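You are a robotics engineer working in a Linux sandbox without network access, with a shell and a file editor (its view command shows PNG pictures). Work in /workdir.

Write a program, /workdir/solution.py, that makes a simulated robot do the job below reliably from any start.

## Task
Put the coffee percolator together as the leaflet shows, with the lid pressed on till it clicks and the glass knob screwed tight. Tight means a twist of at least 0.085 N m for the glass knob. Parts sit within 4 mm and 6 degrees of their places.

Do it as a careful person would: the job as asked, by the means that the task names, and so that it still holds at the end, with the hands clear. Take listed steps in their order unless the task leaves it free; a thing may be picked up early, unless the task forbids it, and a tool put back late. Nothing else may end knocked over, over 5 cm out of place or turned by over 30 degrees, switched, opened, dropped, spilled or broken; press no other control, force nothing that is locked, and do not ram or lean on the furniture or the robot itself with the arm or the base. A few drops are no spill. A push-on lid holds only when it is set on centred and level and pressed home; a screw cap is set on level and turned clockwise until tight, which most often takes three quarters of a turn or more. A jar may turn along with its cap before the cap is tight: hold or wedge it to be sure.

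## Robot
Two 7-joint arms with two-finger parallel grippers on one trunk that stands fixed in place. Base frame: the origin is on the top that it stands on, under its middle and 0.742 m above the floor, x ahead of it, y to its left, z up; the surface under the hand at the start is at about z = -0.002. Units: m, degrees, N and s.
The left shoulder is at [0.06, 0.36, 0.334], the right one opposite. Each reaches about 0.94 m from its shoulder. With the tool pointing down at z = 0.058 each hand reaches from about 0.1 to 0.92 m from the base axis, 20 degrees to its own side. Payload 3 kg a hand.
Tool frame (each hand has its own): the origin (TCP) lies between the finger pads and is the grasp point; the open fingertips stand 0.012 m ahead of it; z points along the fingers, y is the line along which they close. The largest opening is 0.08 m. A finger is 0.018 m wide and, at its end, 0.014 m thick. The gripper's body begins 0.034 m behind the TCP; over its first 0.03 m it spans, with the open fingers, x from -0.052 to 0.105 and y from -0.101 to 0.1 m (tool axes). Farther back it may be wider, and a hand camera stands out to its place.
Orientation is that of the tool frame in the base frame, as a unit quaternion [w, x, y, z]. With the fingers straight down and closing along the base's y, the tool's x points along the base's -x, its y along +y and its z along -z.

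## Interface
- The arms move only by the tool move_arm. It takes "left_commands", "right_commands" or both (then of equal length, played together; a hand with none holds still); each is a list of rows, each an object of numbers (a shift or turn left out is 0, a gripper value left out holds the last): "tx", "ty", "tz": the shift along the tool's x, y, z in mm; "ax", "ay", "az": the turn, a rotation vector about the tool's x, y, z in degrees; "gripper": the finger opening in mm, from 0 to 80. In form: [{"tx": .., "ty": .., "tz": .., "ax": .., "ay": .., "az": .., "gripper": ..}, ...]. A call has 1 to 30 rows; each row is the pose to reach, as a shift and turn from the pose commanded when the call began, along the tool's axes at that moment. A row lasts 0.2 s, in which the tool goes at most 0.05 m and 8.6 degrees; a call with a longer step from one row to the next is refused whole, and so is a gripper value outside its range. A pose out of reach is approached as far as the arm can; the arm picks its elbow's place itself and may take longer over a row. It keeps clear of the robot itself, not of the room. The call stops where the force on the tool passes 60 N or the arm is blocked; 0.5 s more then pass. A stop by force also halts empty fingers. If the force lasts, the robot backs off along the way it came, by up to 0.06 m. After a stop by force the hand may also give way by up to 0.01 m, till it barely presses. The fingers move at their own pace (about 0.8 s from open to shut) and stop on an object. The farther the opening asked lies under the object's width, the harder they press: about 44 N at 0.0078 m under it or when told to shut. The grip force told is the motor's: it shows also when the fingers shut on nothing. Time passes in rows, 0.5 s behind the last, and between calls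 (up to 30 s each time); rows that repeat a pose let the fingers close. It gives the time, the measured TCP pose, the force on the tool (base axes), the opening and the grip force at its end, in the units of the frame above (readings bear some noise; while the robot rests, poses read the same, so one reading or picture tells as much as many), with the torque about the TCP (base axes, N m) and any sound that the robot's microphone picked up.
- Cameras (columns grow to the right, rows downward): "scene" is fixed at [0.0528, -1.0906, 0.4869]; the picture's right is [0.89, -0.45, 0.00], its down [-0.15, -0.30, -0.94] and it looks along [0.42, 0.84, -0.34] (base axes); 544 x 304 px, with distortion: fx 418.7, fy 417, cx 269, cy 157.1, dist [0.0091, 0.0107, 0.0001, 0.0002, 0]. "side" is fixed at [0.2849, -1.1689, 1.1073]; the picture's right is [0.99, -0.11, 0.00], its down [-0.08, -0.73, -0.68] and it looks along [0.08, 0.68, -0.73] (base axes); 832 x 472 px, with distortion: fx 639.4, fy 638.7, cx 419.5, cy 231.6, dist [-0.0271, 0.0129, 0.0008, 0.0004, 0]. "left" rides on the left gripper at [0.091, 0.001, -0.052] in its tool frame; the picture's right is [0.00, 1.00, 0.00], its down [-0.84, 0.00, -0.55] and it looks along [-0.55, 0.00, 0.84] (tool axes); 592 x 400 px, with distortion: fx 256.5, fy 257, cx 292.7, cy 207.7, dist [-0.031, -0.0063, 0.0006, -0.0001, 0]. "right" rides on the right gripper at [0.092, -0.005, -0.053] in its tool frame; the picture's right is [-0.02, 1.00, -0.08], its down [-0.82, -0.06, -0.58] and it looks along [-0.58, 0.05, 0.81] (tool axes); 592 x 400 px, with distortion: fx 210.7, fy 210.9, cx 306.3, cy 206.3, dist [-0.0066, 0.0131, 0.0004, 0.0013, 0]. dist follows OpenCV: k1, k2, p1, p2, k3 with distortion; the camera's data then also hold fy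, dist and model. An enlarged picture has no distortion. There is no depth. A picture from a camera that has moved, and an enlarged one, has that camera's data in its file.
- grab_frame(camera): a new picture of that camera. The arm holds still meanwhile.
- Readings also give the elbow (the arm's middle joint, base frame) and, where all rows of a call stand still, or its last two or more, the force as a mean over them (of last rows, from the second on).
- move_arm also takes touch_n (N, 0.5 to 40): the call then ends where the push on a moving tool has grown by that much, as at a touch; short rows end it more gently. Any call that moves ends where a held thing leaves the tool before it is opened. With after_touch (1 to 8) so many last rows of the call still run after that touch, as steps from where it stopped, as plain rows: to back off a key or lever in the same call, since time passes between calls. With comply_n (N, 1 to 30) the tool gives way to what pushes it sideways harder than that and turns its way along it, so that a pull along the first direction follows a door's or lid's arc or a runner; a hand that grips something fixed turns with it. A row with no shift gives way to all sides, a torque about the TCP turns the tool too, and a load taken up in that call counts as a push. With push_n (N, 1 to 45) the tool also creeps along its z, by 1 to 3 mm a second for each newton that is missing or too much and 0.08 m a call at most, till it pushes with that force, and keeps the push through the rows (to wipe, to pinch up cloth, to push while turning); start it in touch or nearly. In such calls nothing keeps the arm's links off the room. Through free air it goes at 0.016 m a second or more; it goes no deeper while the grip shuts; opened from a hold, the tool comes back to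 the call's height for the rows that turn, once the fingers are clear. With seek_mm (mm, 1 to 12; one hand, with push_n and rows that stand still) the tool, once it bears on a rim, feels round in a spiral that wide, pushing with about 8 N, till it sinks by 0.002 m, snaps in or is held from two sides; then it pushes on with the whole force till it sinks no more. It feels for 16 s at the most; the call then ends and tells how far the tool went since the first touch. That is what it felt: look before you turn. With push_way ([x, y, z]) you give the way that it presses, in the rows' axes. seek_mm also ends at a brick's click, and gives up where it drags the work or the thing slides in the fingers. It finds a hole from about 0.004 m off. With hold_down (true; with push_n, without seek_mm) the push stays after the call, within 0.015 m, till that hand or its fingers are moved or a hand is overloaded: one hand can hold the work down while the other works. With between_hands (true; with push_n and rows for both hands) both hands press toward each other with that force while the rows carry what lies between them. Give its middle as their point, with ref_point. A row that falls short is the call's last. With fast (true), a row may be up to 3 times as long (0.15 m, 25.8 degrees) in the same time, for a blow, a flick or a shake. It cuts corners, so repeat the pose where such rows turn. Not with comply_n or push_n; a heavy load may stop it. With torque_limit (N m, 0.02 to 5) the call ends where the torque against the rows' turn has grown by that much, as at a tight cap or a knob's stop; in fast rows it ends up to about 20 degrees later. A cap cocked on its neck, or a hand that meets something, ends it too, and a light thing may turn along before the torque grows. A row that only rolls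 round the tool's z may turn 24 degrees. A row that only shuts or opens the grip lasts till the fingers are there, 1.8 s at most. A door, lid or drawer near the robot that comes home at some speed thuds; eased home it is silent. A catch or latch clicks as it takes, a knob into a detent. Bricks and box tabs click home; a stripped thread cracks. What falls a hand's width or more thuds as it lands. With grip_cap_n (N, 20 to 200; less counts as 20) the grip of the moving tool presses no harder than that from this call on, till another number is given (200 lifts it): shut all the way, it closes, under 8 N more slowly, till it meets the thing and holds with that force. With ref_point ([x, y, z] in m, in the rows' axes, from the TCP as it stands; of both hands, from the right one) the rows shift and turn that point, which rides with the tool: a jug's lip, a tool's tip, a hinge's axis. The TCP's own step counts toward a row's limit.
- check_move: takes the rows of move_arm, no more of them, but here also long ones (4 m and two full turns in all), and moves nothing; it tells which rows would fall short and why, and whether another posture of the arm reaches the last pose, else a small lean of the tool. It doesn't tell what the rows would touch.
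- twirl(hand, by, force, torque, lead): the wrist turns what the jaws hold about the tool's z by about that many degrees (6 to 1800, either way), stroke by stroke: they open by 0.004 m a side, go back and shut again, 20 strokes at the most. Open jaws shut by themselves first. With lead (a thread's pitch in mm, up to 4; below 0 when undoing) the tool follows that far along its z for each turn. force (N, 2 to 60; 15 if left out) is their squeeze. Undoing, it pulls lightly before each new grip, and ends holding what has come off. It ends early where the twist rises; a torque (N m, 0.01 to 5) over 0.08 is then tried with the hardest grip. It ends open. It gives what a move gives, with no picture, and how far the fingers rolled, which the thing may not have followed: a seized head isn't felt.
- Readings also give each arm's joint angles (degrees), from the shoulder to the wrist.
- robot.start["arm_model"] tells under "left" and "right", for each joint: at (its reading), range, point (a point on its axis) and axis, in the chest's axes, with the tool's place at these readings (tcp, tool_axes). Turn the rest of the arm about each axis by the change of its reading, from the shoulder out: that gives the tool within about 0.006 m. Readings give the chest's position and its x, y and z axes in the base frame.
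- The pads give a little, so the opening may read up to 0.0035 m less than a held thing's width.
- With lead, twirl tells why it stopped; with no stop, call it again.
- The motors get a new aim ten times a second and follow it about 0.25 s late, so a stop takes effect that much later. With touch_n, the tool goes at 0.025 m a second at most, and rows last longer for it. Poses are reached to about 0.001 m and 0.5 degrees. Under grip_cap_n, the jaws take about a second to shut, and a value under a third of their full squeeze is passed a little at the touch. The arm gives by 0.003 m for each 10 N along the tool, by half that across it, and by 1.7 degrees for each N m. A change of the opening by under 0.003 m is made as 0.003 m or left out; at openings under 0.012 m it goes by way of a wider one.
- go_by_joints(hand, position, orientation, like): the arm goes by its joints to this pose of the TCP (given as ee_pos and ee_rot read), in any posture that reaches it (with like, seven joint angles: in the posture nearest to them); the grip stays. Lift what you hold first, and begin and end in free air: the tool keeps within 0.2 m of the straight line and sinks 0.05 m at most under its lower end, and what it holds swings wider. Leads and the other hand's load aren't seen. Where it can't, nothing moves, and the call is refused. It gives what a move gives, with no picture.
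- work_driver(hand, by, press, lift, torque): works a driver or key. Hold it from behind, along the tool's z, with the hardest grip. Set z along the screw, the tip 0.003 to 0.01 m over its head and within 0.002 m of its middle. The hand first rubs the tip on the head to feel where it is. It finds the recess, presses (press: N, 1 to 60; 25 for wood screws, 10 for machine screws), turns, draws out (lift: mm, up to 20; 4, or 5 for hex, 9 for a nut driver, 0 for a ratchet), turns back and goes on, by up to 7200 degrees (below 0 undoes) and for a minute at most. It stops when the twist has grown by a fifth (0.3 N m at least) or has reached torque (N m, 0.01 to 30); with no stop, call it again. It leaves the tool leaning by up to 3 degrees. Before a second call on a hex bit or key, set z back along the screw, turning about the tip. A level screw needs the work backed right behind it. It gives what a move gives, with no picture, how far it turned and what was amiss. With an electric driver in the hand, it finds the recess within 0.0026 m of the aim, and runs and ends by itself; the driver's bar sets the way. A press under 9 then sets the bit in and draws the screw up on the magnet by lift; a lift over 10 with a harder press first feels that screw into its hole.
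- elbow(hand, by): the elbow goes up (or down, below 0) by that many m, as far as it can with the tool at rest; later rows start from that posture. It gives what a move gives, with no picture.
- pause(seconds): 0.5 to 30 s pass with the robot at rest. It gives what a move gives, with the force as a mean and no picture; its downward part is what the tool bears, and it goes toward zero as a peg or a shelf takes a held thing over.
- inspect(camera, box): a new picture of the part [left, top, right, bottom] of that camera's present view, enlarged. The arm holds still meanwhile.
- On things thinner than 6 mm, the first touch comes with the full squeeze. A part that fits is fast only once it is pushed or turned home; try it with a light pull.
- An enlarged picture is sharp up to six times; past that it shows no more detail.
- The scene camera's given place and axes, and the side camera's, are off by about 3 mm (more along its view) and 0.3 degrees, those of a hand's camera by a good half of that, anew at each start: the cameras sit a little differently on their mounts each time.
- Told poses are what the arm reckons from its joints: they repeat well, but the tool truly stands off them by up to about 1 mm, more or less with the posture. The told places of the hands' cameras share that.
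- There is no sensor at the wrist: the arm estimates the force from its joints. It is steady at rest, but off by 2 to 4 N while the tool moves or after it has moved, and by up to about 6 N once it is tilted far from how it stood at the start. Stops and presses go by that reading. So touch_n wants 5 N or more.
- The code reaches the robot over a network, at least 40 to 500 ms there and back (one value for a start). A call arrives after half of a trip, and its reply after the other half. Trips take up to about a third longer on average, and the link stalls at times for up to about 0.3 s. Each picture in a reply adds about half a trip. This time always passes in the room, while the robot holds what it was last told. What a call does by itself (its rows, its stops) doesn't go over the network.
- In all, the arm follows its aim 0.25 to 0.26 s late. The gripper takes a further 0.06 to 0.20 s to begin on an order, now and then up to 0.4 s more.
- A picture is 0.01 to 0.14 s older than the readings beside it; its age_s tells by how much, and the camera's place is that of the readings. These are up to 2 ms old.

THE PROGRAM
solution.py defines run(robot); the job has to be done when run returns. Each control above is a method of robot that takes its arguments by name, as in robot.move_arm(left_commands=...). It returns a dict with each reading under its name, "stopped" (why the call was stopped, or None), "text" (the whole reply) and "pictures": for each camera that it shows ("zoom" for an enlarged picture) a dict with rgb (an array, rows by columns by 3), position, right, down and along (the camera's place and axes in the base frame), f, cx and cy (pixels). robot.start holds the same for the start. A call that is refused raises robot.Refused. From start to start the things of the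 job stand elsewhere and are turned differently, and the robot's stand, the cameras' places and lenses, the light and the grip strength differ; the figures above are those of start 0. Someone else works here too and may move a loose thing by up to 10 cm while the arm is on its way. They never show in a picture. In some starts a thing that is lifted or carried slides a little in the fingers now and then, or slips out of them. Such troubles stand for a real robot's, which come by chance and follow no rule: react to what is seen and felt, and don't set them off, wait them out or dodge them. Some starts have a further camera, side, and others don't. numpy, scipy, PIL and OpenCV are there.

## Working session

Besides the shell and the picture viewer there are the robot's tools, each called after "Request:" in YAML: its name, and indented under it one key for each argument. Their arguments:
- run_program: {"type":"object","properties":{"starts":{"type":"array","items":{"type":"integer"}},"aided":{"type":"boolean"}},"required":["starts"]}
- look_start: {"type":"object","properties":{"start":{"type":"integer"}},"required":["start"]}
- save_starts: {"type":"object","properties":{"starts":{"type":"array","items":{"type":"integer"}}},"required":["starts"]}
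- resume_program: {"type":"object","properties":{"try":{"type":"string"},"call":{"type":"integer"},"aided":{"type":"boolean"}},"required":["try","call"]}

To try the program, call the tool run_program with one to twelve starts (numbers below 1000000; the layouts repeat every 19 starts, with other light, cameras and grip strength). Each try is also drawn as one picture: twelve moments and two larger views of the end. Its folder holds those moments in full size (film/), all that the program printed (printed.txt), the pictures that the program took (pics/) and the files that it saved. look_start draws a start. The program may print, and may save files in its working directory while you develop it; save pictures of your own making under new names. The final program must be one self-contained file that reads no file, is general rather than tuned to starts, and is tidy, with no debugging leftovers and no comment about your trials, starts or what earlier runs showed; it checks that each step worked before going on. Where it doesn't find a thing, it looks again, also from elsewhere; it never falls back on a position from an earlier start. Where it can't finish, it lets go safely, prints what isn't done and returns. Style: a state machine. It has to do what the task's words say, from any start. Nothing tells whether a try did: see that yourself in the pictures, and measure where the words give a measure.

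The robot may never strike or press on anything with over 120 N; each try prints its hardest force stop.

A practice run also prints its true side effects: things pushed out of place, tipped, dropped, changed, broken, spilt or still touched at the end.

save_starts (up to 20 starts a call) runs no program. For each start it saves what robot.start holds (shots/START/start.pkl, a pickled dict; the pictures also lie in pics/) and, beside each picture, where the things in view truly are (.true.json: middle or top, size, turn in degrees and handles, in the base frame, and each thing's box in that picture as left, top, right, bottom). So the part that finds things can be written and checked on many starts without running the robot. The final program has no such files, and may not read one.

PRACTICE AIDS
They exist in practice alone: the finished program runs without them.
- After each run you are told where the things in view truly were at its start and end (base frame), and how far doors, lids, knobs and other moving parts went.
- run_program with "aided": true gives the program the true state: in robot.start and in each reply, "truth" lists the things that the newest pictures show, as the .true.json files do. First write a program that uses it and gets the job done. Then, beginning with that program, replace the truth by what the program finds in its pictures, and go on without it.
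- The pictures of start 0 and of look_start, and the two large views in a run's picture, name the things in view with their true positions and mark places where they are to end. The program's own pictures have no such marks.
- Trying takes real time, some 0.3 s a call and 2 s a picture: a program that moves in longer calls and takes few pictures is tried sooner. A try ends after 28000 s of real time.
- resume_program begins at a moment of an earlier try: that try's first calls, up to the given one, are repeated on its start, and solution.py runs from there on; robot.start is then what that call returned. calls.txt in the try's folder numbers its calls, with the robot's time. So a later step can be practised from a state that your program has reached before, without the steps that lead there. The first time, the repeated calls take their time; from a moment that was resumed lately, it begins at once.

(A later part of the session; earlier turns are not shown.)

```bash
cd /workdir; cat src/40_motion.py
```

```text
# ---------------------------------------------------------------- motion

class Trouble(Exception):
    """A step did not work out; the state machine decides what to do about it."""


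class Refusal(Trouble):
    """The robot would not carry out a call."""


@contextmanager
def tolerated():
    """A trouble within this block is only reported."""
    try:
        yield
    except Trouble as trouble:
        print(trouble)


def gaps(centres, radii, balls):
    """Smallest gap between each posture's balls (n, b, 3) and a set of fixed balls."""
    if not len(balls):
        return np.full(len(centres), 1.0)
    square = (centres ** 2).sum(-1)[..., None] + (balls[:, :3] ** 2).sum(-1) - 2 * centres @ balls[:, :3].T
    return ((np.sqrt(np.maximum(square, 0)) - balls[:, 3]).min(2) - radii).min(1)


class Hand:
    """One arm with its gripper and camera."""

    REST = np.array([-35.0, -35, 0, 110, 0, 105, -35])
    GUARD = np.array([27, 14, 38, 14]) * MM       # kept from the other arm, trunk, pedestals and upper arm
    GIVE = 0.43 * MM                   # how far the arm and the pads give for each newton of push

    def __init__(self, robot, side, room):
        self.robot, self.side, self.room = robot, side, room
        self.other = None
        start, model = robot.start, robot.start['arm_model'][side]
        self.chain = Chain(side, model['range'])
        self.held = None               # the body in the fingers, in the tool frame
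        self.grip = 0.0                # the opening at which they took it
        self.shunned = []              # postures that it failed to reach or to move on from
        self.heard = ''
        self.read(start)
        self.aim = self.T              # the pose last commanded
        self.lens = start['pictures'][side]
        axes = np.array(start['chest axes']).T @ np.array(model['tool_axes']).T
        tool = pose(Rotation.from_matrix(axes).as_matrix(), self.T[:3, 3])
        self.told_mount = inverse(tool) @ camera_pose(self.lens)
        self.mount, self.calibrated = self.told_mount, False

    def read(self, reply):
        if self.side + '_ee_pos' not in reply:
            return
        w, x, y, z = reply[self.side + '_ee_rot']
        self.T = pose(Rotation.from_quat([x, y, z, w]).as_matrix(), reply[self.side + '_ee_pos'])
        self.joints = np.array(reply[self.side + '_joint angles'], float)
        self.balls = self.balls_at(self.joints)
        self.opening = reply[self.side + '_opening']
        self.squeezing = reply[self.side + '_gripper_force'] > 4
        self.force = np.array(reply[self.side + '_ft_force'], float)
        self.torque = np.array(reply[self.side + '_wrist_torque'], float)

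    def call(self, control, **arguments):
        try:
            reply = getattr(self.robot, control)(**arguments)
        except self.robot.Refused as refusal:
            raise Refusal('%s was refused for the %s arm: %s' % (control, self.side, refusal))
        self.read(reply)
        self.other.read(reply)
        self.heard += ' '.join(text for text in reply['text'].splitlines() if text.startswith('heard'))
        if self.held and (self.opening < self.grip - 3 * MM or 'left the tool' in (reply['stopped'] or '')):
            self.held, self.aim = None, self.T
            raise Trouble('it slipped out of the fingers')
        return reply

    def settle(self, seconds=0.6):
        self.call('pause', seconds=seconds)

    def play(self, rows, **options):
        """Plays rows of move_arm; tells why they were stopped, if they were."""
        return self.call('move_arm', **{self.side + '_commands': rows}, **options)['stopped']

    def load(self):
        """Balls on the corners and in the middle of what it holds, in the tool frame."""
        if not self.held:
            return []
        corners = self.held.corners()
        return [(*at, 0.004) for at in corners[::1 + len(corners) // 45]] + [(*self.held.middle(), 0.014)]

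    # -- clearance and paths

    def balls_at(self, joints):
        return np.column_stack([self.chain.balls(self.chain.frames(joints))[0], LINK_BALLS[:, 4]])

    @cached_property
    def resting_balls(self):
        return self.balls_at(self.REST)

    def clearance(self, joints, opening=None, touching=(), alone=False, guarded=True):
        """Two rows of smallest gaps, for each posture: to anything, and (counted threefold) to the robot's guard.

        The fingers and their load may touch the things named, and then the table too.
        Alone means that the other arm will have gone to rest.
        """
        frames = self.chain.frames(joints)
        half = (self.opening if opening is None else opening) / 2
        fingers = np.array([(0, way * (half + y), z, r) for way in (-1, 1)
                            for y, z, r in ((0.007, 0.003, 0.01), (0.016, -0.02, 0.013))])
        riding = np.vstack([fingers, *self.load()])
        links, tool = self.chain.balls(frames), frames[:, 7]
        centres = np.concatenate([links, riding[:, :3] @ tool[:, :3, :3].transpose(0, 2, 1) + tool[:, None, :3, 3]], 1)
        radii = np.concatenate([LINK_BALLS[:, 4], riding[:, 3]])
        wrist = centres[:, WRIST_BALLS]
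        folded = np.linalg.norm(wrist[:, :, None] - links[:, None, UPPER_BALLS], axis=-1) - radii[UPPER_BALLS]
        moving, carried = slice(UPPER_BALLS.stop, len(LINK_BALLS)), slice(len(LINK_BALLS), None)
        other = self.other.resting_balls if alone else self.other.balls
        to_robot = np.array([gaps(centres, radii, other), gaps(centres, radii, TRUNK_BALLS),
                             gaps(wrist, radii[WRIST_BALLS], np.vstack([self.chain.pedestal, self.other.chain.pedestal])),
                             (folded.min(2) - radii[WRIST_BALLS]).min(1)]).T
        to_room = np.minimum((self.room.distance(centres[:, moving]) - radii[moving]).min(1),
                             (self.room.distance(centres[:, carried], touching) - radii[carried]).min(1))
        return np.array([np.minimum(to_room, to_robot.min(1)), 3 * (to_robot - guarded * self.GUARD).min(1)])

    def awkwardness(self, joints):
        """Low for postures with the elbow up and every joint well inside its range."""
        room = np.minimum(joints - self.chain.low, self.chain.high - joints)
        stretch = np.maximum(0, 60 - joints[:, 3]) / 25
        failed = sum(4.0 * (np.linalg.norm(joints - bad, axis=1) < 30) for bad in self.shunned)
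        return ((np.maximum(0, 20 - room) / 12) ** 2).sum(1) + stretch ** 2 + failed \
            + (joints[:, 2] / 80) ** 2 + (joints[:, 4] / 120) ** 2 + (joints[:, 0] / 150) ** 2

    def best_posture(self, poses, gap=0.02, alone=True, **shape):
        """(cost, joints) of the best posture at the first pose from which the tool can go on to the others.

        The cost is infinite where there is none.
        """
        track, cost = [], 0.0
        for T in poses:
            joints = self.chain.postures(T)
            joints = joints[self.chain.margin(joints) > 3]
            if not len(joints):
                return np.inf, None
            if track:
                change = np.linalg.norm(track[-1][:, None] - joints, axis=-1)
                joints, change = joints[change.argmin(1)], change.min(1)
                cost = cost + np.where(change < 70, (change / 50) ** 2, np.inf)
            cost = cost + self.awkwardness(joints) / len(poses)
            track.append(joints)
        order = np.argsort(cost)[:np.isfinite(cost).sum()]
        for batch in (order[:2], order[2:24:2]):
            if len(batch):
                clear = self.clearance(np.vstack([joints[batch] for joints in track]), alone=alone, **shape)
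                clear = clear.reshape(-1, len(batch)).min(0)
                total = np.where(clear >= gap, cost[batch] + 60 * np.maximum(0, gap + 0.025 - clear), np.inf)
                if np.isfinite(total.min()):
                    chosen = [joints[batch[total.argmin()]] for joints in track]
                    passed = [self.chain.nearest(between(a, b, share), joints)
                              for a, b, joints in zip(poses, poses[1:], chosen) for share in (0.33, 0.67)]
                    if not passed or self.clearance(np.array(passed), alone=alone, **shape)[0].min() > gap - 1 * MM:
                        return total.min(), chosen[0]
        return np.inf, None

    def way_is_clear(self, a, b, gap=0.03):
        """True if the straight way in joint space keeps its distance, or gains it from a tight end."""
        count = int(np.abs(b - a).max() / 2.5) + 3
        way = np.linspace(a, b, count)
        clear = self.clearance(way)
        run = np.linspace(0, np.abs(b - a).max(), count) * 0.0005
        need = np.minimum(gap, np.minimum(clear[:, :1] + run, clear[:, -1:] + run[::-1]) - 0.004)
        return bool((clear >= need).all())

    def raised(self, joints, height):
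        T = self.chain.tool(joints)
        return self.chain.nearest(shifted(T, UP * max(height - T[2, 3], 0.03)), joints)

    def find_way(self, goal):
        """Postures that lead to the goal: straight, over the top, or by two trees that grow together."""
        if self.way_is_clear(self.joints, goal):
            return [goal]
        for height in (0.0, 0.22, 0.26, 0.3, 0.35, 0.42):
            way = [self.joints, self.raised(self.joints, height), self.raised(goal, height), goal]
            if all(self.way_is_clear(a, b) for a, b in zip(way, way[1:])):
                return self.shorten(way)
        random = np.random.default_rng(0)
        trees = [[(self.joints, None)], [(goal, None)]]
        for attempt in range(500):
            grown, facing = trees[attempt % 2], trees[1 - attempt % 2]
            share = random.dirichlet([1, 1, 0.6])
            via = share @ np.array([self.joints, goal, self.REST]) + random.normal(0, min(8 + attempt / 4, 45), 7)
            via = np.clip(via, self.chain.low + 8, self.chain.high - 8)
            via[3] = max(via[3], 45)
            if self.clearance(via).min() < 0.035:
                continue
            ends = [min(tree, key=lambda node: norm(node[0] - via)) for tree in (grown, facing)]
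            if not self.way_is_clear(ends[0][0], via):
                continue
            grown.append((via, ends[0]))
            if self.way_is_clear(via, ends[1][0]):
                halves = [[], []]
                for half, node in zip(halves, ends):
                    while node:
                        half.append(node[0])
                        node = node[1]
                way = halves[0][::-1] + [via] + halves[1]
                return self.shorten(way[::-1] if attempt % 2 else way)
        raise Trouble('no clear way for the %s arm' % self.side)

    def shorten(self, way):
        kept, at = [], 0
        while at < len(way) - 1:
            at = next((i for i in range(len(way) - 1, at + 1, -1) if self.way_is_clear(way[at], way[i])), at + 1)
            kept.append(way[at])
        return kept

    def legs(self, a, b):
        """Cuts a way in joint space into legs along which the tool goes nearly straight."""
        tool = self.chain.frames(np.linspace(a, b, 15))[:, 7, :3, 3]
        off = np.linalg.norm(tool - np.linspace(tool[0], tool[-1], 15), axis=1).max()
        if off < 0.15 and tool[:, 2].min() > min(tool[0, 2], tool[-1, 2]) - 0.035:
            return [b]
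        return self.legs(a, (a + b) / 2) + self.legs((a + b) / 2, b)

    def go(self, joints):
        """One leg of a way: by the joints, or else by the tool's poses along it."""
        postures = np.linspace(self.joints, joints, 2 + int(norm(joints - self.joints) / 20))[1:]
        way = self.chain.frames(postures)[:, 7]
        x, y, z, w = Rotation.from_matrix(way[-1, :3, :3]).as_quat().tolist()
        try:
            stopped = self.call('go_by_joints', hand=self.side, position=way[-1, :3, 3].tolist(),
                                orientation=[w, x, y, z], like=joints.tolist())['stopped']
        except Refusal:
            for posture, T in zip(postures, way):
                self.move(T)
                if self.is_off(posture):
                    break
            return
        self.aim = self.T if stopped else way[-1]
        if stopped:
            raise Trouble('the %s arm was stopped: %s' % (self.side, stopped))

    def travel(self, goal):
        """Goes to a posture along a clear way, which is planned anew where the arm strays from it."""
        if not self.is_off(goal, 0.3):
            return
        self.shunned.append(goal)
        for _ in range(4):
            way = [self.joints] + self.find_way(goal)
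            for joints in (leg for a, b in zip(way, way[1:]) for leg in self.legs(a, b)):
                self.go(joints)
                if self.is_off(joints):
                    break
            if self.is_at(self.chain.tool(goal), 8 * MM):
                self.shunned.pop()
                return
        raise Trouble('the %s arm does not keep to its way' % self.side)

    def is_off(self, joints, degrees=20):
        return np.abs(joints - self.joints).max() > degrees

    def rest(self):
        if self.is_off(self.REST, 10):
            self.travel(self.REST)

    # -- straight moves

    def rows_to(self, goal, shares):
        step = inverse(self.aim) @ goal
        whole = np.r_[step[:3, 3] / MM, Rotation.from_matrix(step[:3, :3]).as_rotvec(degrees=True)]
        return [dict(zip(('tx', 'ty', 'tz', 'ax', 'ay', 'az'), (whole * share).tolist())) for share in shares]

    def may_reach(self, T):
        """False if the robot's guard against touching itself keeps the tool from a pose."""
        return 'no clear posture' not in self.call('check_move', **{self.side + '_commands': self.rows_to(T, [1])})['text']

    def follow(self, goal, shares, **options):
        """Goes straight to a pose, with a row at each of some shares of the way; tells why it was stopped."""
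        way = unit(goal[:3, 3] - self.aim[:3, 3])
        stopped = self.play(self.rows_to(goal, shares), **options)
        self.aim = shifted(goal, way * (way @ (self.T - goal)[:3, 3])) if stopped else goal
        if not self.is_at(self.aim, 1.6 * MM) and (stopped or 'touch_n' not in options):
            self.aim = self.T
        return stopped

    def is_at(self, T, within=3 * MM):
        return offset(self.T, T) < within

    def move(self, goal, speed=0.12, **options):
        """A straight move through free air, which has to arrive."""
        for _ in range(2):
            step = inverse(self.aim) @ goal
            rows = max(norm(step[:3, 3]) / (0.2 * speed), np.degrees(Rotation.from_matrix(step[:3, :3]).magnitude()) / 8)
            stopped = self.follow(goal, np.linspace(0, 1, min(int(rows) + 2, 31))[1:], **options)
            if self.is_at(goal):
                return
            if stopped and 'touch_n' not in options:
                break
        self.shunned.append(self.joints)
        raise Trouble('the %s hand did not arrive: %s' % (self.side, stopped or 'out of reach'))

    def feel_to(self, goal):
        """A slow move that fails at a touch."""
        self.move(goal, 0.025, touch_n=9)

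    def lower(self, goal, snags):
        """Goes down to a pose or to a touch, slowly where the tool is at one of some heights."""
        for _ in range(4):
            top, bottom = self.aim[2, 3], goal[2, 3]
            slow = [z + MM * np.arange(-3.0, 5.0, 1.5) for z in snags]
            heights = np.sort(np.r_[np.arange(bottom, top, 0.04), np.ravel(slow)])[::-1]
            heights = heights[(heights >= bottom) & (heights < top - 0.5 * MM)]
            if not len(heights) or not self.follow(goal, (top - heights) / (top - bottom), touch_n=6):
                return
            if top - self.T[2, 3] < 1 * MM:
                return

    def push(self, force, rolls, **options):
        """Presses down for a row at each of some rolls about the tool's z; tells why it was stopped."""
        stopped = self.play([{'az': float(roll)} for roll in rolls], push_n=force,
                            push_way=(-UP @ self.aim[:3, :3]).tolist(), **options)
        sunk = self.T[2, 3] - self.GIVE * force - self.aim[2, 3]
        self.aim = self.T if stopped else shifted(spun(self.aim, rolls[-1]), sunk * UP)
        return stopped

    def roll_room(self, way):
        """How many degrees the tool can roll about its z over the pot, clockwise (1) or back (-1)."""
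        angles = np.arange(0, 151, 5)
        joints = self.joints + np.outer(way * self.chain.flip[1, 1] * angles, np.arange(7) == 6)
        clear = self.clearance(joints, touching=('pot', *PARTS)).min(0)
        free = (joints[:, 6] > self.chain.low[6] + 12) & (joints[:, 6] < self.chain.high[6] - 12)
        free = (free | (angles < 20) & free[4]) & (clear > min(clear[0], 0.008) - 0.002)
        return int(angles[max(np.cumprod(free).sum() - 1, 0)])

    def set_fingers(self, opening, **options):
        self.play([{'gripper': float(np.clip(opening / MM, 0, 80))}], **options)

    def release(self):
        """Opens the fingers a little, and takes back what is left of a push."""
        self.held = None
        if self.squeezing:
            self.set_fingers(self.opening + 0.012)
        if self.T[2, 3] - self.aim[2, 3] > 1.5 * MM:
            self.move(shifted(self.aim, (self.T - self.aim)[2, 3] * UP))
            self.aim = self.T

    # -- camera

    def view_from(self, tool):
        """The geometry of the camera's plain view with the tool at a pose."""
        return View(self.lens, self, tool)

    def look_at(self, points, border=6):
        """An enlarged picture that takes in these points, as far as the camera sees them."""
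        plain = self.view_from(self.T)
        pixels = plain.project(points)
        size = np.array([plain.width, plain.height], float)
        low, high = np.clip(pixels.min(0) - border, 0, size), np.clip(pixels.max(0) + border, 0, size)
        span = size * np.clip(((high - low) / size).max(), 1 / 6, 1)
        corner = np.clip((low + high - span) / 2, 0, size - span)
        box = [int(round(v)) for v in (*corner, *(corner + span))]
        picture = self.robot.inspect(camera=self.side, box=box)['pictures']['zoom']
        return View(picture, self, camera_pose(picture) @ inverse(self.told_mount))

    def picture_of(self, body, border=8):
        view = self.look_at(body.corners(), border)
        if body.shape is SHAPES['spring']:
            view.fill_coil(body.middle())
        return view

    def viewing_pose(self, camera, target, heading):
        """The tool pose that puts the camera at a place, looking at a target."""
        along = unit(np.subtract(target, camera))
        down = unit(np.cross(along, turn('z', heading)[:, 1]))
        return pose(np.column_stack([np.cross(down, along), down, along]), camera) @ inverse(self.mount)

    def look_from(self, cameras, target, headings=range(-180, 180, 30)):
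        """Takes the camera to the most comfortable of some places, with the other arm out of the way."""
        self.other.rest()
        found = [self.best_posture([self.viewing_pose(camera, target, heading)], 0.03)
                 for camera in cameras for heading in headings]
        found = [(-cost - np.abs(joints - self.joints).max() / 90, joints) for cost, joints in found if cost < np.inf]
        for joints in best_few(found, 4):
            with tolerated():
                self.travel(joints)
                return self.settle()
        raise Trouble('the %s camera cannot be brought there' % self.side)

    def calibrate(self):
        """Corrects the camera's place on its bracket by where it sees the open fingers."""
        view = self.look_at(apply(self.T, grid([-0.01, 0.01], [-0.058, 0.058], [-0.008, 0.014])))
        along = view.T[:3, 2]
        guesses = [match(view, view.gripper.moved(depth * MM * along), 7 * MM, 0.4 * MM, normal=along)
                   for depth in range(-10, 11)]
        agreeing, seen = best(fit([view], guess, (3, 3, 5, 0, 0, 0.03, 0), view.gripper, about=view.T)
                              for guess in best_few(guesses, 4))
        if agreeing > 0.72:
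            self.mount, self.calibrated = inverse(seen.T) @ view.T, True
```

```bash
cd /workdir; cat src/60_plan.py; cat dev/p2.py dev/p3.py dev/sub.py dev/m_job.py rs.sh lg.sh lf.sh sm.sh
```

```text
# ---------------------------------------------------------------- grasps and postures

HOVER, LIFT = 0.06, 0.07
PITCHES = (0, -15, 15, -22, 22, -30, 30, -45, 45, -60, 60, -75, 75)
LYING_PITCHES = PITCHES[1:] + (-90, 90, -110, 110, -130, 130)
END_HOLDS = {'spring': (0, 9, 18), 'knob': (0, 16.5, 33), 'handle': (-23.3, 94, 14)}       # x, z and width in mm

# A grasp is the tool's pose in the thing's frame, with the width between the fingers.
Grasp = namedtuple('Grasp', 'cost T width')
# A pick begins at a posture over the thing, and ends with a shift of it and a roll about the tool's z.
Pick = namedtuple('Pick', 'cost name hand joints grasp shift roll', defaults=[0])


def cheapest(plans):
    return min((plan for plan in plans if plan and plan[0] < np.inf), key=lambda plan: plan[0], default=None)


def effort(a, b):
    return norm(a - b) / 100


def wide_opening(width):
    return min(width + 0.015, 0.08)


class Planner:
    """Chooses the hand, the grasp and the postures for bringing a part to its seat."""

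    def __init__(self, room, hands):
        self.room, self.hands = room, hands
        self.shunned = []              # tool poses at which a grip has failed

    def grasps(self, name):
        """Grasps from above and at a slant; all but the handle's can be spun about the thing's axis."""
        room, size = self.room, self.room.size * MM
        if name == 'pot' and 'lid' in room.seated:
            top = room.seated[-1]
            return [grasp._replace(T=inverse(room.pot.T) @ room.seat(top).T @ grasp.T) for grasp in self.grasps(top)[:1]]
        if name == 'pot':
            return [Grasp(0, pose(DOWN, (0, 48.5 * size, 134 * size + FINGERTIP)), 3 * size)]
        part, lies, found = PARTS[name], room.things[name].lies(), []
        holds = [(0, 0, 0, 0, part.width)]       # cost, heading, x, further depth, width
        if name == 'handle':
            holds = [hold for heading in (0, 180) for hold in (
                (0, heading, -22, 0, 17.6), (1.5, heading, 0, 4, 19.6), (1.5, heading + 90, -15.7, 12, 52.6),
                (3, heading, TANG_X, 3, 17.6))]
            holds += [(2, heading, 0, 55, 20.4) for heading in range(0, 360, 90) if lies]
        if name == 'stem' and lies:
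            holds = [(cost, 0, 0, depth, part.width) for cost, depth in enumerate((35, 0, 90))]
        for pitch in LYING_PITCHES if lies else PITCHES:
            lean = np.radians(90 if lies else abs(pitch))
            height = part.tips * size + FINGERTIP * np.cos(lean) + 8 * MM * np.sin(lean)
            found += [Grasp(cost + abs(pitch) / (8 if name in ROUND else 24),
                            pose(tool_axes(heading, pitch), (x * size, 0, height - depth * size)), width * size)
                      for cost, heading, x, depth, width in holds if x > TANG_X or tool_axes(heading, pitch)[0, 2] > 0.6]
        return sorted(found, key=lambda grasp: grasp.cost)

    def end_grasps(self, name):
        """Grasps that close along a lying part's axis. They serve only to lay it elsewhere."""
        if name not in END_HOLDS or not self.room.things[name].lies():
            return []
        x, z, width = np.array(END_HOLDS[name]) * self.room.size * MM
        return [Grasp(8, pose(turn('ZX', (heading, roll)) @ DOWN, (x, 0, z)), width)
                for heading in ((0, 180) if name == 'handle' else (50, 70, 90, 110, 130)) for roll in (-90, 90)]

    def lift(self, name):
        """The shift that takes a part out of the pot, or off the table past whatever overhangs it."""
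        body, seat = self.room.things[name], self.room.seat(name, PARTS[name].clear)
        if norm(level(body.T[:3, 3] - seat.T[:3, 3])) < 0.04:
            return max((seat.T - body.T)[2, 3], 0.04) * UP
        away, corners = unit(self.room.away(body.middle())), body.corners()
        for aside in (0.04, 0, 0.08) if near_mounts(body, 0.03) else (0, 0.04, 0.08):
            shift = LIFT * UP + aside * away
            gap = self.room.distance(corners + np.linspace(0 * shift, shift, 12)[:, None], (name,)).min(1)
            if gap.min() > min(gap[0], 5 * MM) - 2 * MM:
                return shift
        return LIFT * UP

    def picks(self, hand, name, grasp, shift, guarded=True, roll=0):
        """The ways in which a hand can take a thing with a grasp."""
        body, opening = self.room.things[name], wide_opening(grasp.width)
        touching = (name, *(self.room.seated if name == 'pot' else ()))
        tips = grid([-0.008, 0.008], np.array([-1, 1]) * (opening / 2 + 0.014), [FINGERTIP])
        for spin in [0] if name == 'handle' else range(0, 360, 15):
            T = spun(body.T, spin) @ grasp.T
            rise = max(self.room.table + 1.5 * MM - apply(T, tips)[:, 2].min(), 0)
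            if rise > 10 * MM or T[2, 2] > -0.2 or body.lies() and abs(T[2, 1]) > 0.45:
                continue
            T = shifted(T, rise * UP)
            cost, joints = hand.best_posture([backed_off(T, HOVER), T, spun(shifted(T, shift), roll)], 0.005,
                                             opening=opening, touching=touching, guarded=guarded)
            if cost < np.inf:
                cost += grasp.cost + 0.3 * effort(hand.joints, joints) + 6 * abs(T[2, 1])
                cost += sum(4 * (offset(T, failed) < 0.01) for failed in self.shunned)
                yield Pick(cost, name, hand, joints, grasp._replace(T=inverse(body.T) @ T), shift, roll)

    def release_height(self, name, grasp):
        """Where the part is let go. The spring's seat lies deeper than the fingers reach, so it slides down."""
        if name != 'spring':
            return PARTS[name].seat
        return float(np.interp(angle_between(grasp.T[:3, 2], -UP), (0, 45, 60), (114, 136, 141)))

    def sidesteps(self, hand, name, grasp):
        """Shifts from over the seat, in the tool frame, after which the camera sees the pot past the held part."""
        held = self.room.seat(name, PARTS[name].clear)
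        above = held.T @ grasp.T
        target = self.room.pot.place(np.array((SOCKET_X, 0, SOCKET_TOP) if name == 'handle' else (0, 0, 150)) * MM)
        found = []
        for shift in circle(40 if name == 'handle' else 100, 25, 24)[:, :3]:
            view = hand.view_from(shifted(above, shift))
            shown = view.shows(target + circle(15, 0, 8)[:, :3], [held.moved(shift)]).mean()
            found.append((shown - 0.3 * np.abs(view.project(target) / view.centre - 1).max(), shift @ above[:3, :3]))
        return [best(entry for entry in found if way * entry[1][1] > 0)[1] for way in (-1, 1)]

    def placings(self, hand, name, grasp):
        """(cost, posture beside the seat) for each way of putting the part on with a grasp."""
        low, high = (self.room.seat(name, height).T for height in (self.release_height(name, grasp), PARTS[name].clear))
        for step in self.sidesteps(hand, name, grasp):
            for spin in range(0, 360, 20) if name in ROUND else [0]:
                above, end = spun(high, spin) @ grasp.T, spun(low, spin) @ grasp.T
                beside = above @ pose(p=step)
                cost, joints = hand.best_posture([beside, above, end], 0.002,
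                                                 opening=grasp.width + 0.01, touching=('pot', *PARTS))
                if cost < np.inf:
                    below = level(beside[:3, 3]) + grid([0], [0], [0.02, 0.06, 0.1, 0.14])
                    yield cost + 20 * max(0.05 - self.room.distance(below, (name,)).min(), 0), joints

    def free_spots(self, name, near):
        """A few places on the bare table with room around them."""
        spots = grid(np.arange(0.25, 0.56, 0.05), np.arange(-0.3, 0.31, 0.05), [self.room.table + 0.03])
        room = np.minimum(self.room.distance(spots, (name,)), MOUNTS.distance(spots) - 0.05)
        return best_few(((min(gap, 0.12) + 0.05 * self.room.bare_share(spot, 0.06) - 0.1 * norm(spot - near)
                          - 0.1 * norm(spot - TABLE_MIDDLE), level(spot)) for spot, gap in zip(spots, room)), 3)

    def set_downs(self, hand, name, grasp, near, lying):
        """(cost, posture over the place, body there) for each way of standing or laying the part on the table."""
        ways = FALLEN.get(name, ()) if lying else [(0, 0)]
        if lying and name in ROUND:
            ways = [(tilt, spin - bearing(grasp.T[:3, 1])) for tilt, _ in ways[:1] for spin in (-90, 90)]
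        stances = [self.room.resting(name, yaw, *way) for way in ways for yaw in range(0, 360, 30)]
        for spot in self.free_spots(name, near):
            for body in stances:
                body = body.moved(spot - level(body.middle()))
                end = body.T @ grasp.T
                if end[2, 2] < -0.2:
                    cost, joints = hand.best_posture([shifted(end, LIFT * UP), end, backed_off(end, HOVER)], 0.006,
                                                     opening=grasp.width + 0.012, touching=(name,))
                    if cost < np.inf:
                        yield cost, joints, body

    def set_down(self, hand, name, grasp):
        """The best way of putting the held part on the table so that it can be taken further, or None."""
        for lying in (False, True):
            ways = self.set_downs(hand, name, grasp, hand.T[:3, 3], lying)
            ways = best_few(((-way[0] - effort(hand.joints, way[1]), way) for way in ways), 12)
            for way in ways:
                with self.room.supposing(name, way[2]):
                    if self.direct(name) or lying and self.by_the_table(name):
                        return way
            if ways:
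                return ways[0]
        return None

    def direct(self, name):
        """The best pick with which the part can go straight to its seat, or None."""
        chosen, shift = None, self.lift(name)
        for grasp in self.grasps(name):
            if chosen and chosen.cost < grasp.cost + 2.5:
                break
            for hand in self.hands:
                picks = list(self.picks(hand, name, grasp, shift))
                placings = list(self.placings(hand, name, picks[0].grasp)) if picks else []
                chosen = cheapest([chosen] + [pick._replace(cost=pick.cost + cost + effort(pick.joints, joints))
                                              for pick in picks for cost, joints in placings])
        return chosen

    def by_the_table(self, name, lying=False):
        """The best pick with which the part can be stood or laid on a free spot, or None.

        Where every pick comes close to the robot's mounts, the robot is asked which of them it allows.
        """
        shift, body = self.lift(name), self.room.things[name]
        grasps = self.grasps(name) + self.end_grasps(name) * lying
        for guarded in (True, False)[:1 + near_mounts(body)]:
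            picks = [pick for grasp in grasps for hand in self.hands for pick in self.picks(hand, name, grasp, shift, guarded)]
            allowed = (pick for pick in sorted(picks, key=lambda pick: pick.cost)
                       if guarded or pick.hand.may_reach(backed_off(body.T @ pick.grasp.T, -2 * MM)))
            for pick in islice(allowed, 20):
                if any(self.set_downs(pick.hand, name, pick.grasp, body.middle(), lying)):
                    return pick
        return None

    def pick_of(self, name):
        return self.direct(name) or self.by_the_table(name) or self.by_the_table(name, lying=True)

    def making_room(self, name):
        """A pick of the loose part, or of the pot, that is in this part's way, or None."""
        room, middle = self.room, self.room.things[name].middle()
        for other in PARTS:
            if other in room.things and other not in (name, *room.seated) and room.things[other].distance([middle])[0] < 0.1:
                with room.supposing(other, None):
                    freed = self.pick_of(name)
                pick = freed and self.by_the_table(other)
                if pick:
                    return pick
        for far, angle in grid((0.025, 0.045, 0.08), (0, -45, 45)):
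            shift = far * turn('z', angle) @ unit(level(room.pot.middle() - middle))
            if room.has_space_for(room.pot.moved(shift)):
                with room.supposing('pot', room.pot.moved(shift)):
                    freed = self.pick_of(name)
                if freed:
                    return self.pick_of_pot(shift)
        return None

    def turning_pot(self):
        """A pick that turns the pot clockwise by its knob, where its socket is hard to get at, or None."""
        room = self.room
        turned = {angle: room.pot.at(spun(room.pot.T, -angle)) for angle in range(0, 181, 15)}

        def ways(pot):
            with room.supposing('pot', pot):
                found = (way for grasp in self.grasps('handle') for hand in self.hands
                         for way in self.placings(hand, 'handle', grasp))
                return len(list(islice(found, 30)))

        now = ways(room.pot)
        if now < 15 and all(room.has_space_for(turned[angle]) for angle in (15, 30, 45, 60)) \
                and any(ways(turned[angle]) > 2 * now for angle in (60, 120, 180)):
            return self.pick_of_pot(np.zeros(3), 60)
        return None

    def pick_of_pot(self, shift, roll=0):
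        grasp = self.grasps('pot')[0]
        return cheapest(pick for hand in self.hands for pick in self.picks(hand, 'pot', grasp, shift, roll=roll))

    def next_pick(self, name):
        """The pick that brings the part nearer to its seat, or None."""
        return (name == 'handle' and self.turning_pot()) or self.pick_of(name) or self.making_room(name)


from pl import *
def planner(room,st):
    r=Rob(st); L,R=Hand(r,'left',room),Hand(r,'right',room); L.other=R; R.other=L
    for h in (L,R): h.joints=h.REST.copy(); h.T=h.aim=h.chain.tool(h.joints); h.balls=h.balls_at(h.joints)
    return Planner(room,[L,R])
if __name__=='__main__':
  for run,st in (('36_7',7),('35_18',18)):
    room=snap(run,'approach_handle',-1); P=planner(room,st); b=room.things['handle']; print(run,b.T,P.lift('handle'))
    for g in P.grasps('handle'):
        for h in P.hands:
            ps=list(P.picks(h,'handle',g,P.lift('handle')))
            T=b.T@g.T
            if T[2,2]<-0.6: print(h.side,g.T[:3,3],T[:3,2],T[2,3],len(ps),len(list(P.set_downs(h,'handle',g,b.middle()))),len(list(P.placings(h,'handle',g))))
from p2 import *
def chain(P,room,name,maxn=5):
    out=[]
    for i in range(maxn):
        k=P.direct(name)
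        if k: return out+['D'+tag(k)[4:]],True
        k=P.by_the_table(name); t='T'
        if not k: k=P.by_the_table(name,True); t='L'
        if not k: k=P.making_room(name); t='R'
        if not k: return out+['NONE'],False
        out.append(t+(tag(k) if t=='R' else tag(k)[4:]))
        if k.name=='pot': room.put('pot',room.pot.moved(k.shift)); continue
        h=k.hand; j=h.joints; h.joints=k.joints; h.T=h.chain.tool(k.joints); room.things.pop(k.name)
        w=P.set_down(h,k.name,k.grasp); h.joints=j
        if not w: return out+['NOSET'],False
        room.put(k.name,w[2])
    return out+['LOOP'],False
if __name__=='__main__':
  for run,st,n in (('36_7',7,'handle'),('35_18',18,'handle')):
    room=snap(run,'approach_'+n,-1); P=planner(room,st); t=time.time()
    print(run,chain(P,room,n),time.time()-t)
  for run,st,mid,yaw in (('35_7',7,(0.3893,-0.1105,0.013),-98.6),('35_2',2,(0.343,0.0215,0.006),160.3),('35_13',13,(0.378,0.1365,0.0126),48.5)):
    room=snap(run,'examine_stem',0); P=planner(room,st); t=time.time()
    b=room.resting('stem',yaw,99.7); room.put('stem',b.moved(level(np.array(mid)-b.middle())))
    print(run,chain(P,room,'stem'),time.time()-t)
def sub(f,a,b):
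    import glob
    f=glob.glob('/workdir/src/%s*.py'%f)[0] if not '/' in f else f
    s=open(f).read(); assert s.count(a)==1,(f,a,s.count(a)); open(f,'w').write(s.replace(a,b))
_SH = dict(SHAPES, closed=CLOSED_POT, **{'side_'+k:v for k,v in ON_ITS_SIDE.items()})
def _sname(b): return next(n for n, s in _SH.items() if s is b.shape)
import sys as _sys
_fit = fit
def _draw(v, b, others, tag):
    im = v.rgb[:, :, ::-1].copy()
    P, px, n = v.edges_of(b, others)
    if len(P):
        g = v.pixel_size(b.place(P)); off, pl = v.nearest_edges(px, n, max(2, 0.5 * MM / np.median(g)))
        ok = (pl > 0.15) & (np.abs(off) < np.maximum(0.45 * MM / g, 1.3))
        for p, k in zip(px, ok): cv2.circle(im, tuple(np.round(p * 8).astype(int)), 12, (0, 255, 0) if k else (0, 0, 255), -1, cv2.LINE_AA, 3)
    cv2.putText(im, '%d %s' % (v.n, tag), (4, 20), 0, 0.7, (0, 255, 255), 2)
    cv2.imwrite('f%03d.jpg' % v.n, im)
_bestfit = {}
def fit(views, body, play, expected=None, others=(), *a, **k):
    ag, b = _fit(views, body, play, expected, others, *a, **k)
    who = _sys._getframe(1).f_code.co_qualname.split('.<')[0].split('.')[-1]
    if who not in ('confirm', 'calibrate') and views:
        name = _sname(b)
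        if ag >= _bestfit.get((views[-1].n, name), 0):
            _bestfit[views[-1].n, name] = ag
            e = expected or body
            dlog('   fit', who, name, 'v%d' % views[-1].n, 'ag %.2f' % ag, 'at', (b.T[:3, 3] * 1000).round(1), 'd', ((b.T[:3, 3] - e.T[:3, 3]) * 1000).round(1), 'tilt %.1f' % angle_between(b.T[:3, 2], e.T[:3, 2]), 'yaw %.1f' % bearing(b.T[:3, 0]), 's %.3f' % b.size)
            _draw(views[-1], b, others, '%s %s %.2f' % (who, name, ag))
    return ag, b
_search = Room.search
def _search2(self, name, views, stances, *a, **k):
    t = _time.process_time(); sc, b = _search(self, name, views, stances, *a, **k)
    dlog('   search', name, 'v%d..%d' % (views[0].n, views[-1].n), len(stances), 'score %.2f' % sc, b and ((b.middle() * 1000).round(), 'tilt %.0f yaw %.0f' % (angle_between(b.T[:3, 2], UP), bearing(b.T[:3, 0] + b.T[:3, 2]))), 'cpu %.0f' % (_time.process_time() - t))
    return sc, b
Room.search = _search2
_height = Job.height
def _height2(self):
    h = _height(self); dlog('   height', self.due, '%.1f' % h); return h
Job.height = _height2
_stroke = Job.stroke; _turned = [0]
def _stroke2(self, angle, force):
    r, t = _stroke(self, angle, force); _turned[0] += r; dlog('   screw', round(_turned[0]), round(t, 2), round(force, 1), round(self.hand.T[2, 3] / MM, 1)); return r, t
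Job.stroke = _stroke2
def _true(robot, name):
    t = next((t for k, t in robot.truth.items() if k.split()[-1] == {'spreader': 'plate'}.get(name, name)), None)
    return t and (t['centre'], t['yaw'], t['tilt'])
_locate = Eyes.locate
def _locate2(self, name, spot):
    b = _locate(self, name, spot); dlog('   locate', name, b and ((b.middle() * 1000).round(), round(angle_between(b.T[:3, 2], UP))), 'true', _true(self.hands[0].robot, name)); return b
Eyes.locate = _locate2
_seated = Eyes.see_seated
def _seated2(self, hand, name):
    b = _seated(self, hand, name); dlog('   seated', name, b, 'true', _true(hand.robot, name)); return b
Eyes.see_seated = _seated2
def _enc(x):
    if isinstance(x, Body): return ('B', _sname(x), x.T, x.size)
    if isinstance(x, Hand): return ('H', x.side)
    if isinstance(x, Grasp): return ('G', tuple(x))
    if isinstance(x, Pick): return ('P', [_enc(v) for v in x])
    if isinstance(x, Counter): return ('V', x)
    if isinstance(x, dict): return ('D', {k: _enc(v) for k, v in x.items()})
    if isinstance(x, list): return ('L', [_enc(v) for v in x if not isinstance(v, View)])
    return ('V', x)
def _dec(x, job):
    k = x[0]
    if k == 'B': return Body(_SH[x[1]], x[2], x[3])
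    if k == 'H': return job.hands[x[1] == 'right']
    if k == 'G': return Grasp(*x[1])
    if k == 'P': return Pick(*[_dec(v, job) for v in x[1]])
    if k == 'D': return {a: _dec(v, job) for a, v in x[1].items()}
    if k == 'L': return [_dec(v, job) for v in x[1]]
    return x[1]
def _snap(job, robot, state):
    st = {k: v for k, v in robot.start.items() if k not in ('pictures', 'truth', 'text')}
    st['pictures'] = {s: dict(robot.start['pictures'][s], rgb=np.zeros(robot.start['pictures'][s]['rgb'].shape[:2] + (0,))) for s in ('left', 'right')}
    pick = lambda o, no: {k: _enc(v) for k, v in vars(o).items() if k not in no and not callable(v)}
    d = dict(start=st, state=state, n=_n[0], k=robot.k, job=pick(job, ('room', 'hands', 'planner', 'eyes')), room=pick(job.room, ()), hands=[pick(h, ('robot', 'room', 'chain', 'lens', 'resting_balls')) for h in job.hands])
    d['room']['bare'] = ('V', job.room.bare.round(1))
    import zlib
    open('s%03d_%s_%s.pk' % (robot.k, state, job.due), 'wb').write(zlib.compress(_pk.dumps(d)))
def run(robot):
    import functools, zlib, base64
    robot = _Rob(robot)
    d = _pk.loads(zlib.decompress(base64.b64decode(RESUME))) if 'RESUME' in globals() else None
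    if d: robot.start = d['start']; robot.k = d['k']; _n[0] = d['n']
    job = Job(robot)
    def wrapped(name, f):
        @functools.wraps(f)
        def g():
            if _sys._getframe(1).f_code.co_name == 'run':
                dlog('==', name, job.due, 'call', robot.k)
                _snap(job, robot, name)
            return f()
        return g
    for name, f in list(vars(Job).items()):
        if callable(f) and hasattr(f, '__code__') and f.__code__.co_argcount == 1 and name != 'run': setattr(job, name, wrapped(name, getattr(job, name)))
    if d:
        for o, vs in [(job, d['job']), (job.room, d['room']), *zip(job.hands, d['hands'])]:
            for k, v in vs.items(): setattr(o, k, _dec(v, job))
        job.begin = wrapped(d['state'], getattr(job, d['state']))
    try:
        (experiment(job, robot) if 'experiment' in globals() else job.run())
    finally:
        dlog('seated', len(job.room.seated), 'cpu %.0f' % _time.process_time())
#!/bin/bash
# rs.sh RUN STATE_PART [nth] [extra main]: builds a program that resumes there
d=$(ls -d /workdir/runs/$(printf %03d ${1%_*})_$( [[ $1 == *_* ]] && echo start${1#*_} || echo '*') | head -1)
f=$(ls $d/s*_$2.pk | sed -n "${3:-1}p"); echo $f
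cd /workdir; echo "RESUME='$(base64 -w0 $f)'" > /tmp/resume.py; ./build.sh dev/m_job.py /tmp/resume.py $4
#!/bin/bash
# lg.sh RUN FROM-PATTERN [N]
d=$(ls -d /workdir/runs/$(printf %03d ${1%_*})_$( [[ $1 == *_* ]] && echo start${1#*_} || echo '*') | head -1)
grep -v ' paus ' $d/log.txt | sed -n "/$2/,\$p" | head -${3:-40} | sed "s/ q \[[^]]*\]//; s/, /,/g; s/the force on the tool changed by as much as was asked; the commanded pose now lies on the row's line,as far along as the tool got/TOUCH/; s/  */ /g" | cut -c1-${W:-400}
#!/bin/bash
# lf.sh RUN FROM-PATTERN [N]: the log without plain moves
d=$(ls -d /workdir/runs/$(printf %03d ${1%_*})_$( [[ $1 == *_* ]] && echo start${1#*_} || echo '*') | head -1)
sed -n "/$2/,\$p" $d/log.txt | grep -E '^ |^>>|heard|REFUSED' | head -${3:-40} | sed "s/ q \[[^]]*\]//; s/, /,/g; s/the force on the tool changed by as much as was asked; the commanded pose now lies on the row's line,as far along as the tool got/TOUCH/; s/  */ /g; s/\[ /[/g; s/ \]/]/g; s/array//; s/tilt 0.0 //; s/^ fit//" | cut -c1-${W:-150}
#!/bin/bash
# sm.sh RUN: per start, lowest agreements and the troubles
for d in /workdir/runs/$(printf %03d $1)_*; do echo "## ${d##*/} $(tail -1 $d/log.txt)"; python3 - $d/log.txt <<'PY'
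import sys,re
L=open(sys.argv[1]).read().split('\n')
best={}
for l in L:
    m=re.match(r'\s+fit (\w+) (\w+) (v\d+) ag ([\d.]+)',l)
    if m: best[m[1],m[2],m[3]]=float(m[4])
print(' low:','; '.join('%s %s %s %.2f'%(*k,v) for k,v in best.items() if v<0.78)[:420])
print(' h:',' '.join(l.split()[1][:3]+l.split()[2] for l in L if l.startswith('   height'))[:300])
print(' tw:',' '.join('%s:%s'%tuple(l.split()[1:3]) for l in L if l.startswith('   screw'))[-200:])
PY
done
```

```bash
cd /workdir; W=200 ./lg.sh 40_47 "== insert knob" 70 | tail -62
```

```text
 height knob 166.0
252 move l t 389.3 [0.3697,-0.0673,0.1732] F [-2.8,1.7,0.5] Mz -0.26 op 0.0316 28.9 
 fit see_held knob v67 ag 0.93 at [369.9 -66.9 152.1] d [-0.1 0.2 0.1] tilt 0.4 yaw -8.9 s 0.938
254 move l t 391.5 [0.3701,-0.0679,0.1666] F [-2.9,1.7,3.1] Mz -0.05 op 0.0316 28.7 {'touch_n': 6} ["stopped in row 7 (left hand): TOUCH"]
255 move l t 392.8 [0.3703,-0.0674,0.1666] F [-3.2,1.4,3.1] Mz -0.14 op 0.0316 28.3 {'touch_n': 6} ["stopped in row 3 (left hand): TOUCH"]
 height knob 166.1
256 move l t 393.8 [0.3704,-0.0674,0.1729] F [-2.2,0.8,1.7] Mz -0.2 op 0.0316 28.3 
 fit see_held knob v68 ag 0.92 at [370.3 -67.2 151.9] d [-0. 0.1 0. ] tilt 0.3 yaw -8.9 s 0.938
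258 move l t 395.7 [0.3699,-0.0668,0.1672] F [-2.0,0.1,5.4] Mz 0.0 op 0.0316 28.3 {'touch_n': 6} ["stopped in row 5 (left hand): TOUCH"]
259 move l t 397.2 [0.3698,-0.0663,0.1672] F [-1.9,-0.9,5.2] Mz 0.07 op 0.0316 27.9 {'touch_n': 6} ["stopped in row 4 (left hand): TOUCH"]
 height knob 166.7
260 move l t 398.0 [0.3698,-0.0662,0.1737] F [-1.8,0.0,3.4] Mz -0.11 op 0.0316 28.3 
 fit see_held knob v69 ag 0.94 at [370. -66.1 152.4] d [0. 0. 0.] tilt 0.0 yaw -8.9 s 0.938
262 move l t 400.1 [0.3694,-0.0673,0.167] F [-1.8,0.2,6.9] Mz 0.13 op 0.0316 28.6 {'touch_n': 6} ["stopped in row 6 (left hand): TOUCH"]
263 move l t 401.6 [0.3689,-0.0675,0.167] F [-1.7,-1.0,3.5] Mz 0.03 op 0.0316 28.8 {'touch_n': 6} ["stopped in row 4 (left hand): TOUCH"]
 height knob 166.5
264 move l t 402.5 [0.3691,-0.0672,0.1729] F [-1.3,-0.2,0.9] Mz -0.13 op 0.0316 28.7 
 fit see_held knob v70 ag 0.93 at [369.1 -66.8 152.6] d [-0. 0. 0.] tilt 0.0 yaw -8.9 s 0.937
266 move l t 404.7 [0.3697,-0.0684,0.1672] F [-1.9,0.8,3.3] Mz 0.1 op 0.0316 28.8 {'touch_n': 6} ["stopped in row 7 (left hand): TOUCH"]
267 move l t 406.2 [0.3696,-0.0685,0.1665] F [-1.5,1.5,3.5] Mz 0.13 op 0.0316 28.6 {'touch_n': 6} ["stopped in row 4 (left hand): TOUCH"]
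 height knob 166.0
268 move l t 407.2 [0.3699,-0.0686,0.1729] F [-3.2,-0.1,0.6] Mz -0.1 op 0.0316 28.7 
 fit see_held knob v71 ag 0.91 at [369.9 -68.2 152.1] d [-0. 0. -0.] tilt 0.1 yaw -8.9 s 0.938
270 move l t 409.3 [0.3711,-0.0674,0.1664] F [-0.5,0.3,2.5] Mz 0.11 op 0.0316 28.9 {'touch_n': 6} ["stopped in row 7 (left hand): TOUCH"]
271 move l t 410.6 [0.3711,-0.0674,0.1664] F [-1.3,0.7,2.7] Mz 0.09 op 0.0316 27.9 {'touch_n': 6} ["stopped in row 3 (left hand): TOUCH"]
 height knob 165.9
272 move l t 411.6 [0.3712,-0.0675,0.1732] F [-2.3,1.7,0.1] Mz -0.22 op 0.0316 28.2 
 fit see_held knob v72 ag 0.97 at [371.5 -67.2 152.1] d [-0. 0. 0.1] tilt 0.2 yaw -8.8 s 0.937
274 move l t 413.6 [0.3712,-0.0663,0.1673] F [-1.9,0.3,2.0] Mz 0.06 op 0.0316 29.0 {'touch_n': 6} ["stopped in row 6 (left hand): TOUCH"]
275 move l t 415.1 [0.3712,-0.0658,0.1673] F [-2.3,1.1,2.3] Mz 0.07 op 0.0316 28.8 {'touch_n': 6} ["stopped in row 4 (left hand): TOUCH"]
 height knob 166.9
276 move l t 415.9 [0.3712,-0.0655,0.173] F [-2.1,1.4,0.2] Mz -0.08 op 0.0316 28.6 
 fit see_held knob v73 ag 0.97 at [371.2 -65.5 152.4] d [0. 0. 0.] tilt 0.1 yaw -8.9 s 0.937
278 move l t 417.9 [0.3701,-0.0652,0.1674] F [-1.6,1.4,4.4] Mz 0.07 op 0.0316 28.1 {'touch_n': 6} ["stopped in row 6 (left hand): TOUCH"]
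279 move l t 419.2 [0.3696,-0.0659,0.1672] F [-1.9,1.8,4.9] Mz 0.14 op 0.0316 28.6 {'touch_n': 6} ["stopped in row 4 (left hand): TOUCH"]
 height knob 166.9
280 move l t 420.1 [0.3695,-0.0657,0.1733] F [-2.5,2.0,1.6] Mz -0.16 op 0.0316 28.9 
 fit see_held knob v74 ag 0.94 at [369.6 -65.5 152.6] d [ 0. -0. 0.] tilt 0.0 yaw -8.9 s 0.937
282 move l t 422.1 [0.3687,-0.0672,0.1672] F [-3.4,3.0,3.9] Mz 0.05 op 0.0316 28.3 {'touch_n': 6} ["stopped in row 6 (left hand): TOUCH"]
283 move l t 423.5 [0.3686,-0.0671,0.1672] F [-3.3,2.3,3.4] Mz 0.02 op 0.0316 28.3 {'touch_n': 6} ["stopped in row 4 (left hand): TOUCH"]
 height knob 166.9
284 move l t 424.3 [0.3685,-0.0663,0.1728] F [-2.9,1.5,1.6] Mz -0.15 op 0.0316 28.5 
 fit see_held knob v75 ag 0.93 at [368.5 -66.2 152.3] d [ 0. -0. 0.] tilt 0.0 yaw -8.9 s 0.937
286 move l t 426.4 [0.369,-0.0686,0.1673] F [-3.7,1.7,4.1] Mz -0.04 op 0.0316 28.4 {'touch_n': 6} ["stopped in row 6 (left hand): TOUCH"]
287 move l t 427.9 [0.3692,-0.069,0.1673] F [-3.4,1.8,3.1] Mz -0.04 op 0.0316 28.5 {'touch_n': 6} ["stopped in row 4 (left hand): TOUCH"]
 height knob 167.0
288 move l t 428.7 [0.3681,-0.0684,0.1726] F [-2.9,2.6,1.8] Mz -0.19 op 0.0316 28.4 
 fit see_held knob v76 ag 0.94 at [368.1 -68. 152.1] d [-0. -0. -0.] tilt 0.1 yaw -8.9 s 0.937
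290 move l t 430.8 [0.3705,-0.0697,0.1672] F [-3.1,2.4,3.0] Mz -0.03 op 0.0316 28.1 {'touch_n': 6} ["stopped in row 6 (left hand): TOUCH"]
291 move l t 432.1 [0.37,-0.0696,0.1671] F [-3.4,1.8,3.2] Mz -0.05 op 0.0316 28.4 {'touch_n': 6} ["stopped in row 3 (left hand): TOUCH"]
 height knob 166.8
292 move l t 432.9 [0.37,-0.0693,0.1731] F [-2.1,-0.5,0.8] Mz -0.08 op 0.0316 28.5 
 fit see_held knob v77 ag 0.97 at [370.1 -68.9 152.3] d [ 0. -0. -0.] tilt 0.1 yaw -8.9 s 0.937
>> knob: it does not go in
== recover knob call 293
294 move l t 435.7 [0.3703,-0.0688,0.2126] F [-2.5,-0.5,1.6] Mz -0.23 op 0.0316 28.3 
== set_down knob call 294
295 go_b l t 438.3 [0.3701,-0.0685,0.2426] F [-1.8,0.1,0.9] Mz -0.12 op 0.0316 27.8 dq0.5 
296 go_b l t 439.6 [0.45,0.0997,0.1128] F [-2.2,0.3,3.0] Mz 0.0 op 0.0316 28.2 dq0.6 
297 go_b l t 440.6 [0.45,0.0998,0.0833] F [-1.6,0.5,3.2] Mz 0.18 op 0.0316 28.6 dq1.1 
 fit see_held knob v78 ag 0.99 at [449.8 100.5 62.8] d [-0. -0. 0.] tilt 0.1 yaw 0.1 s 0.935
300 move l t 443.2 [0.4503,0.0997,0.0386] F [-1.5,1.8,3.8] Mz 0.1 op 0.0316 28.1 
```

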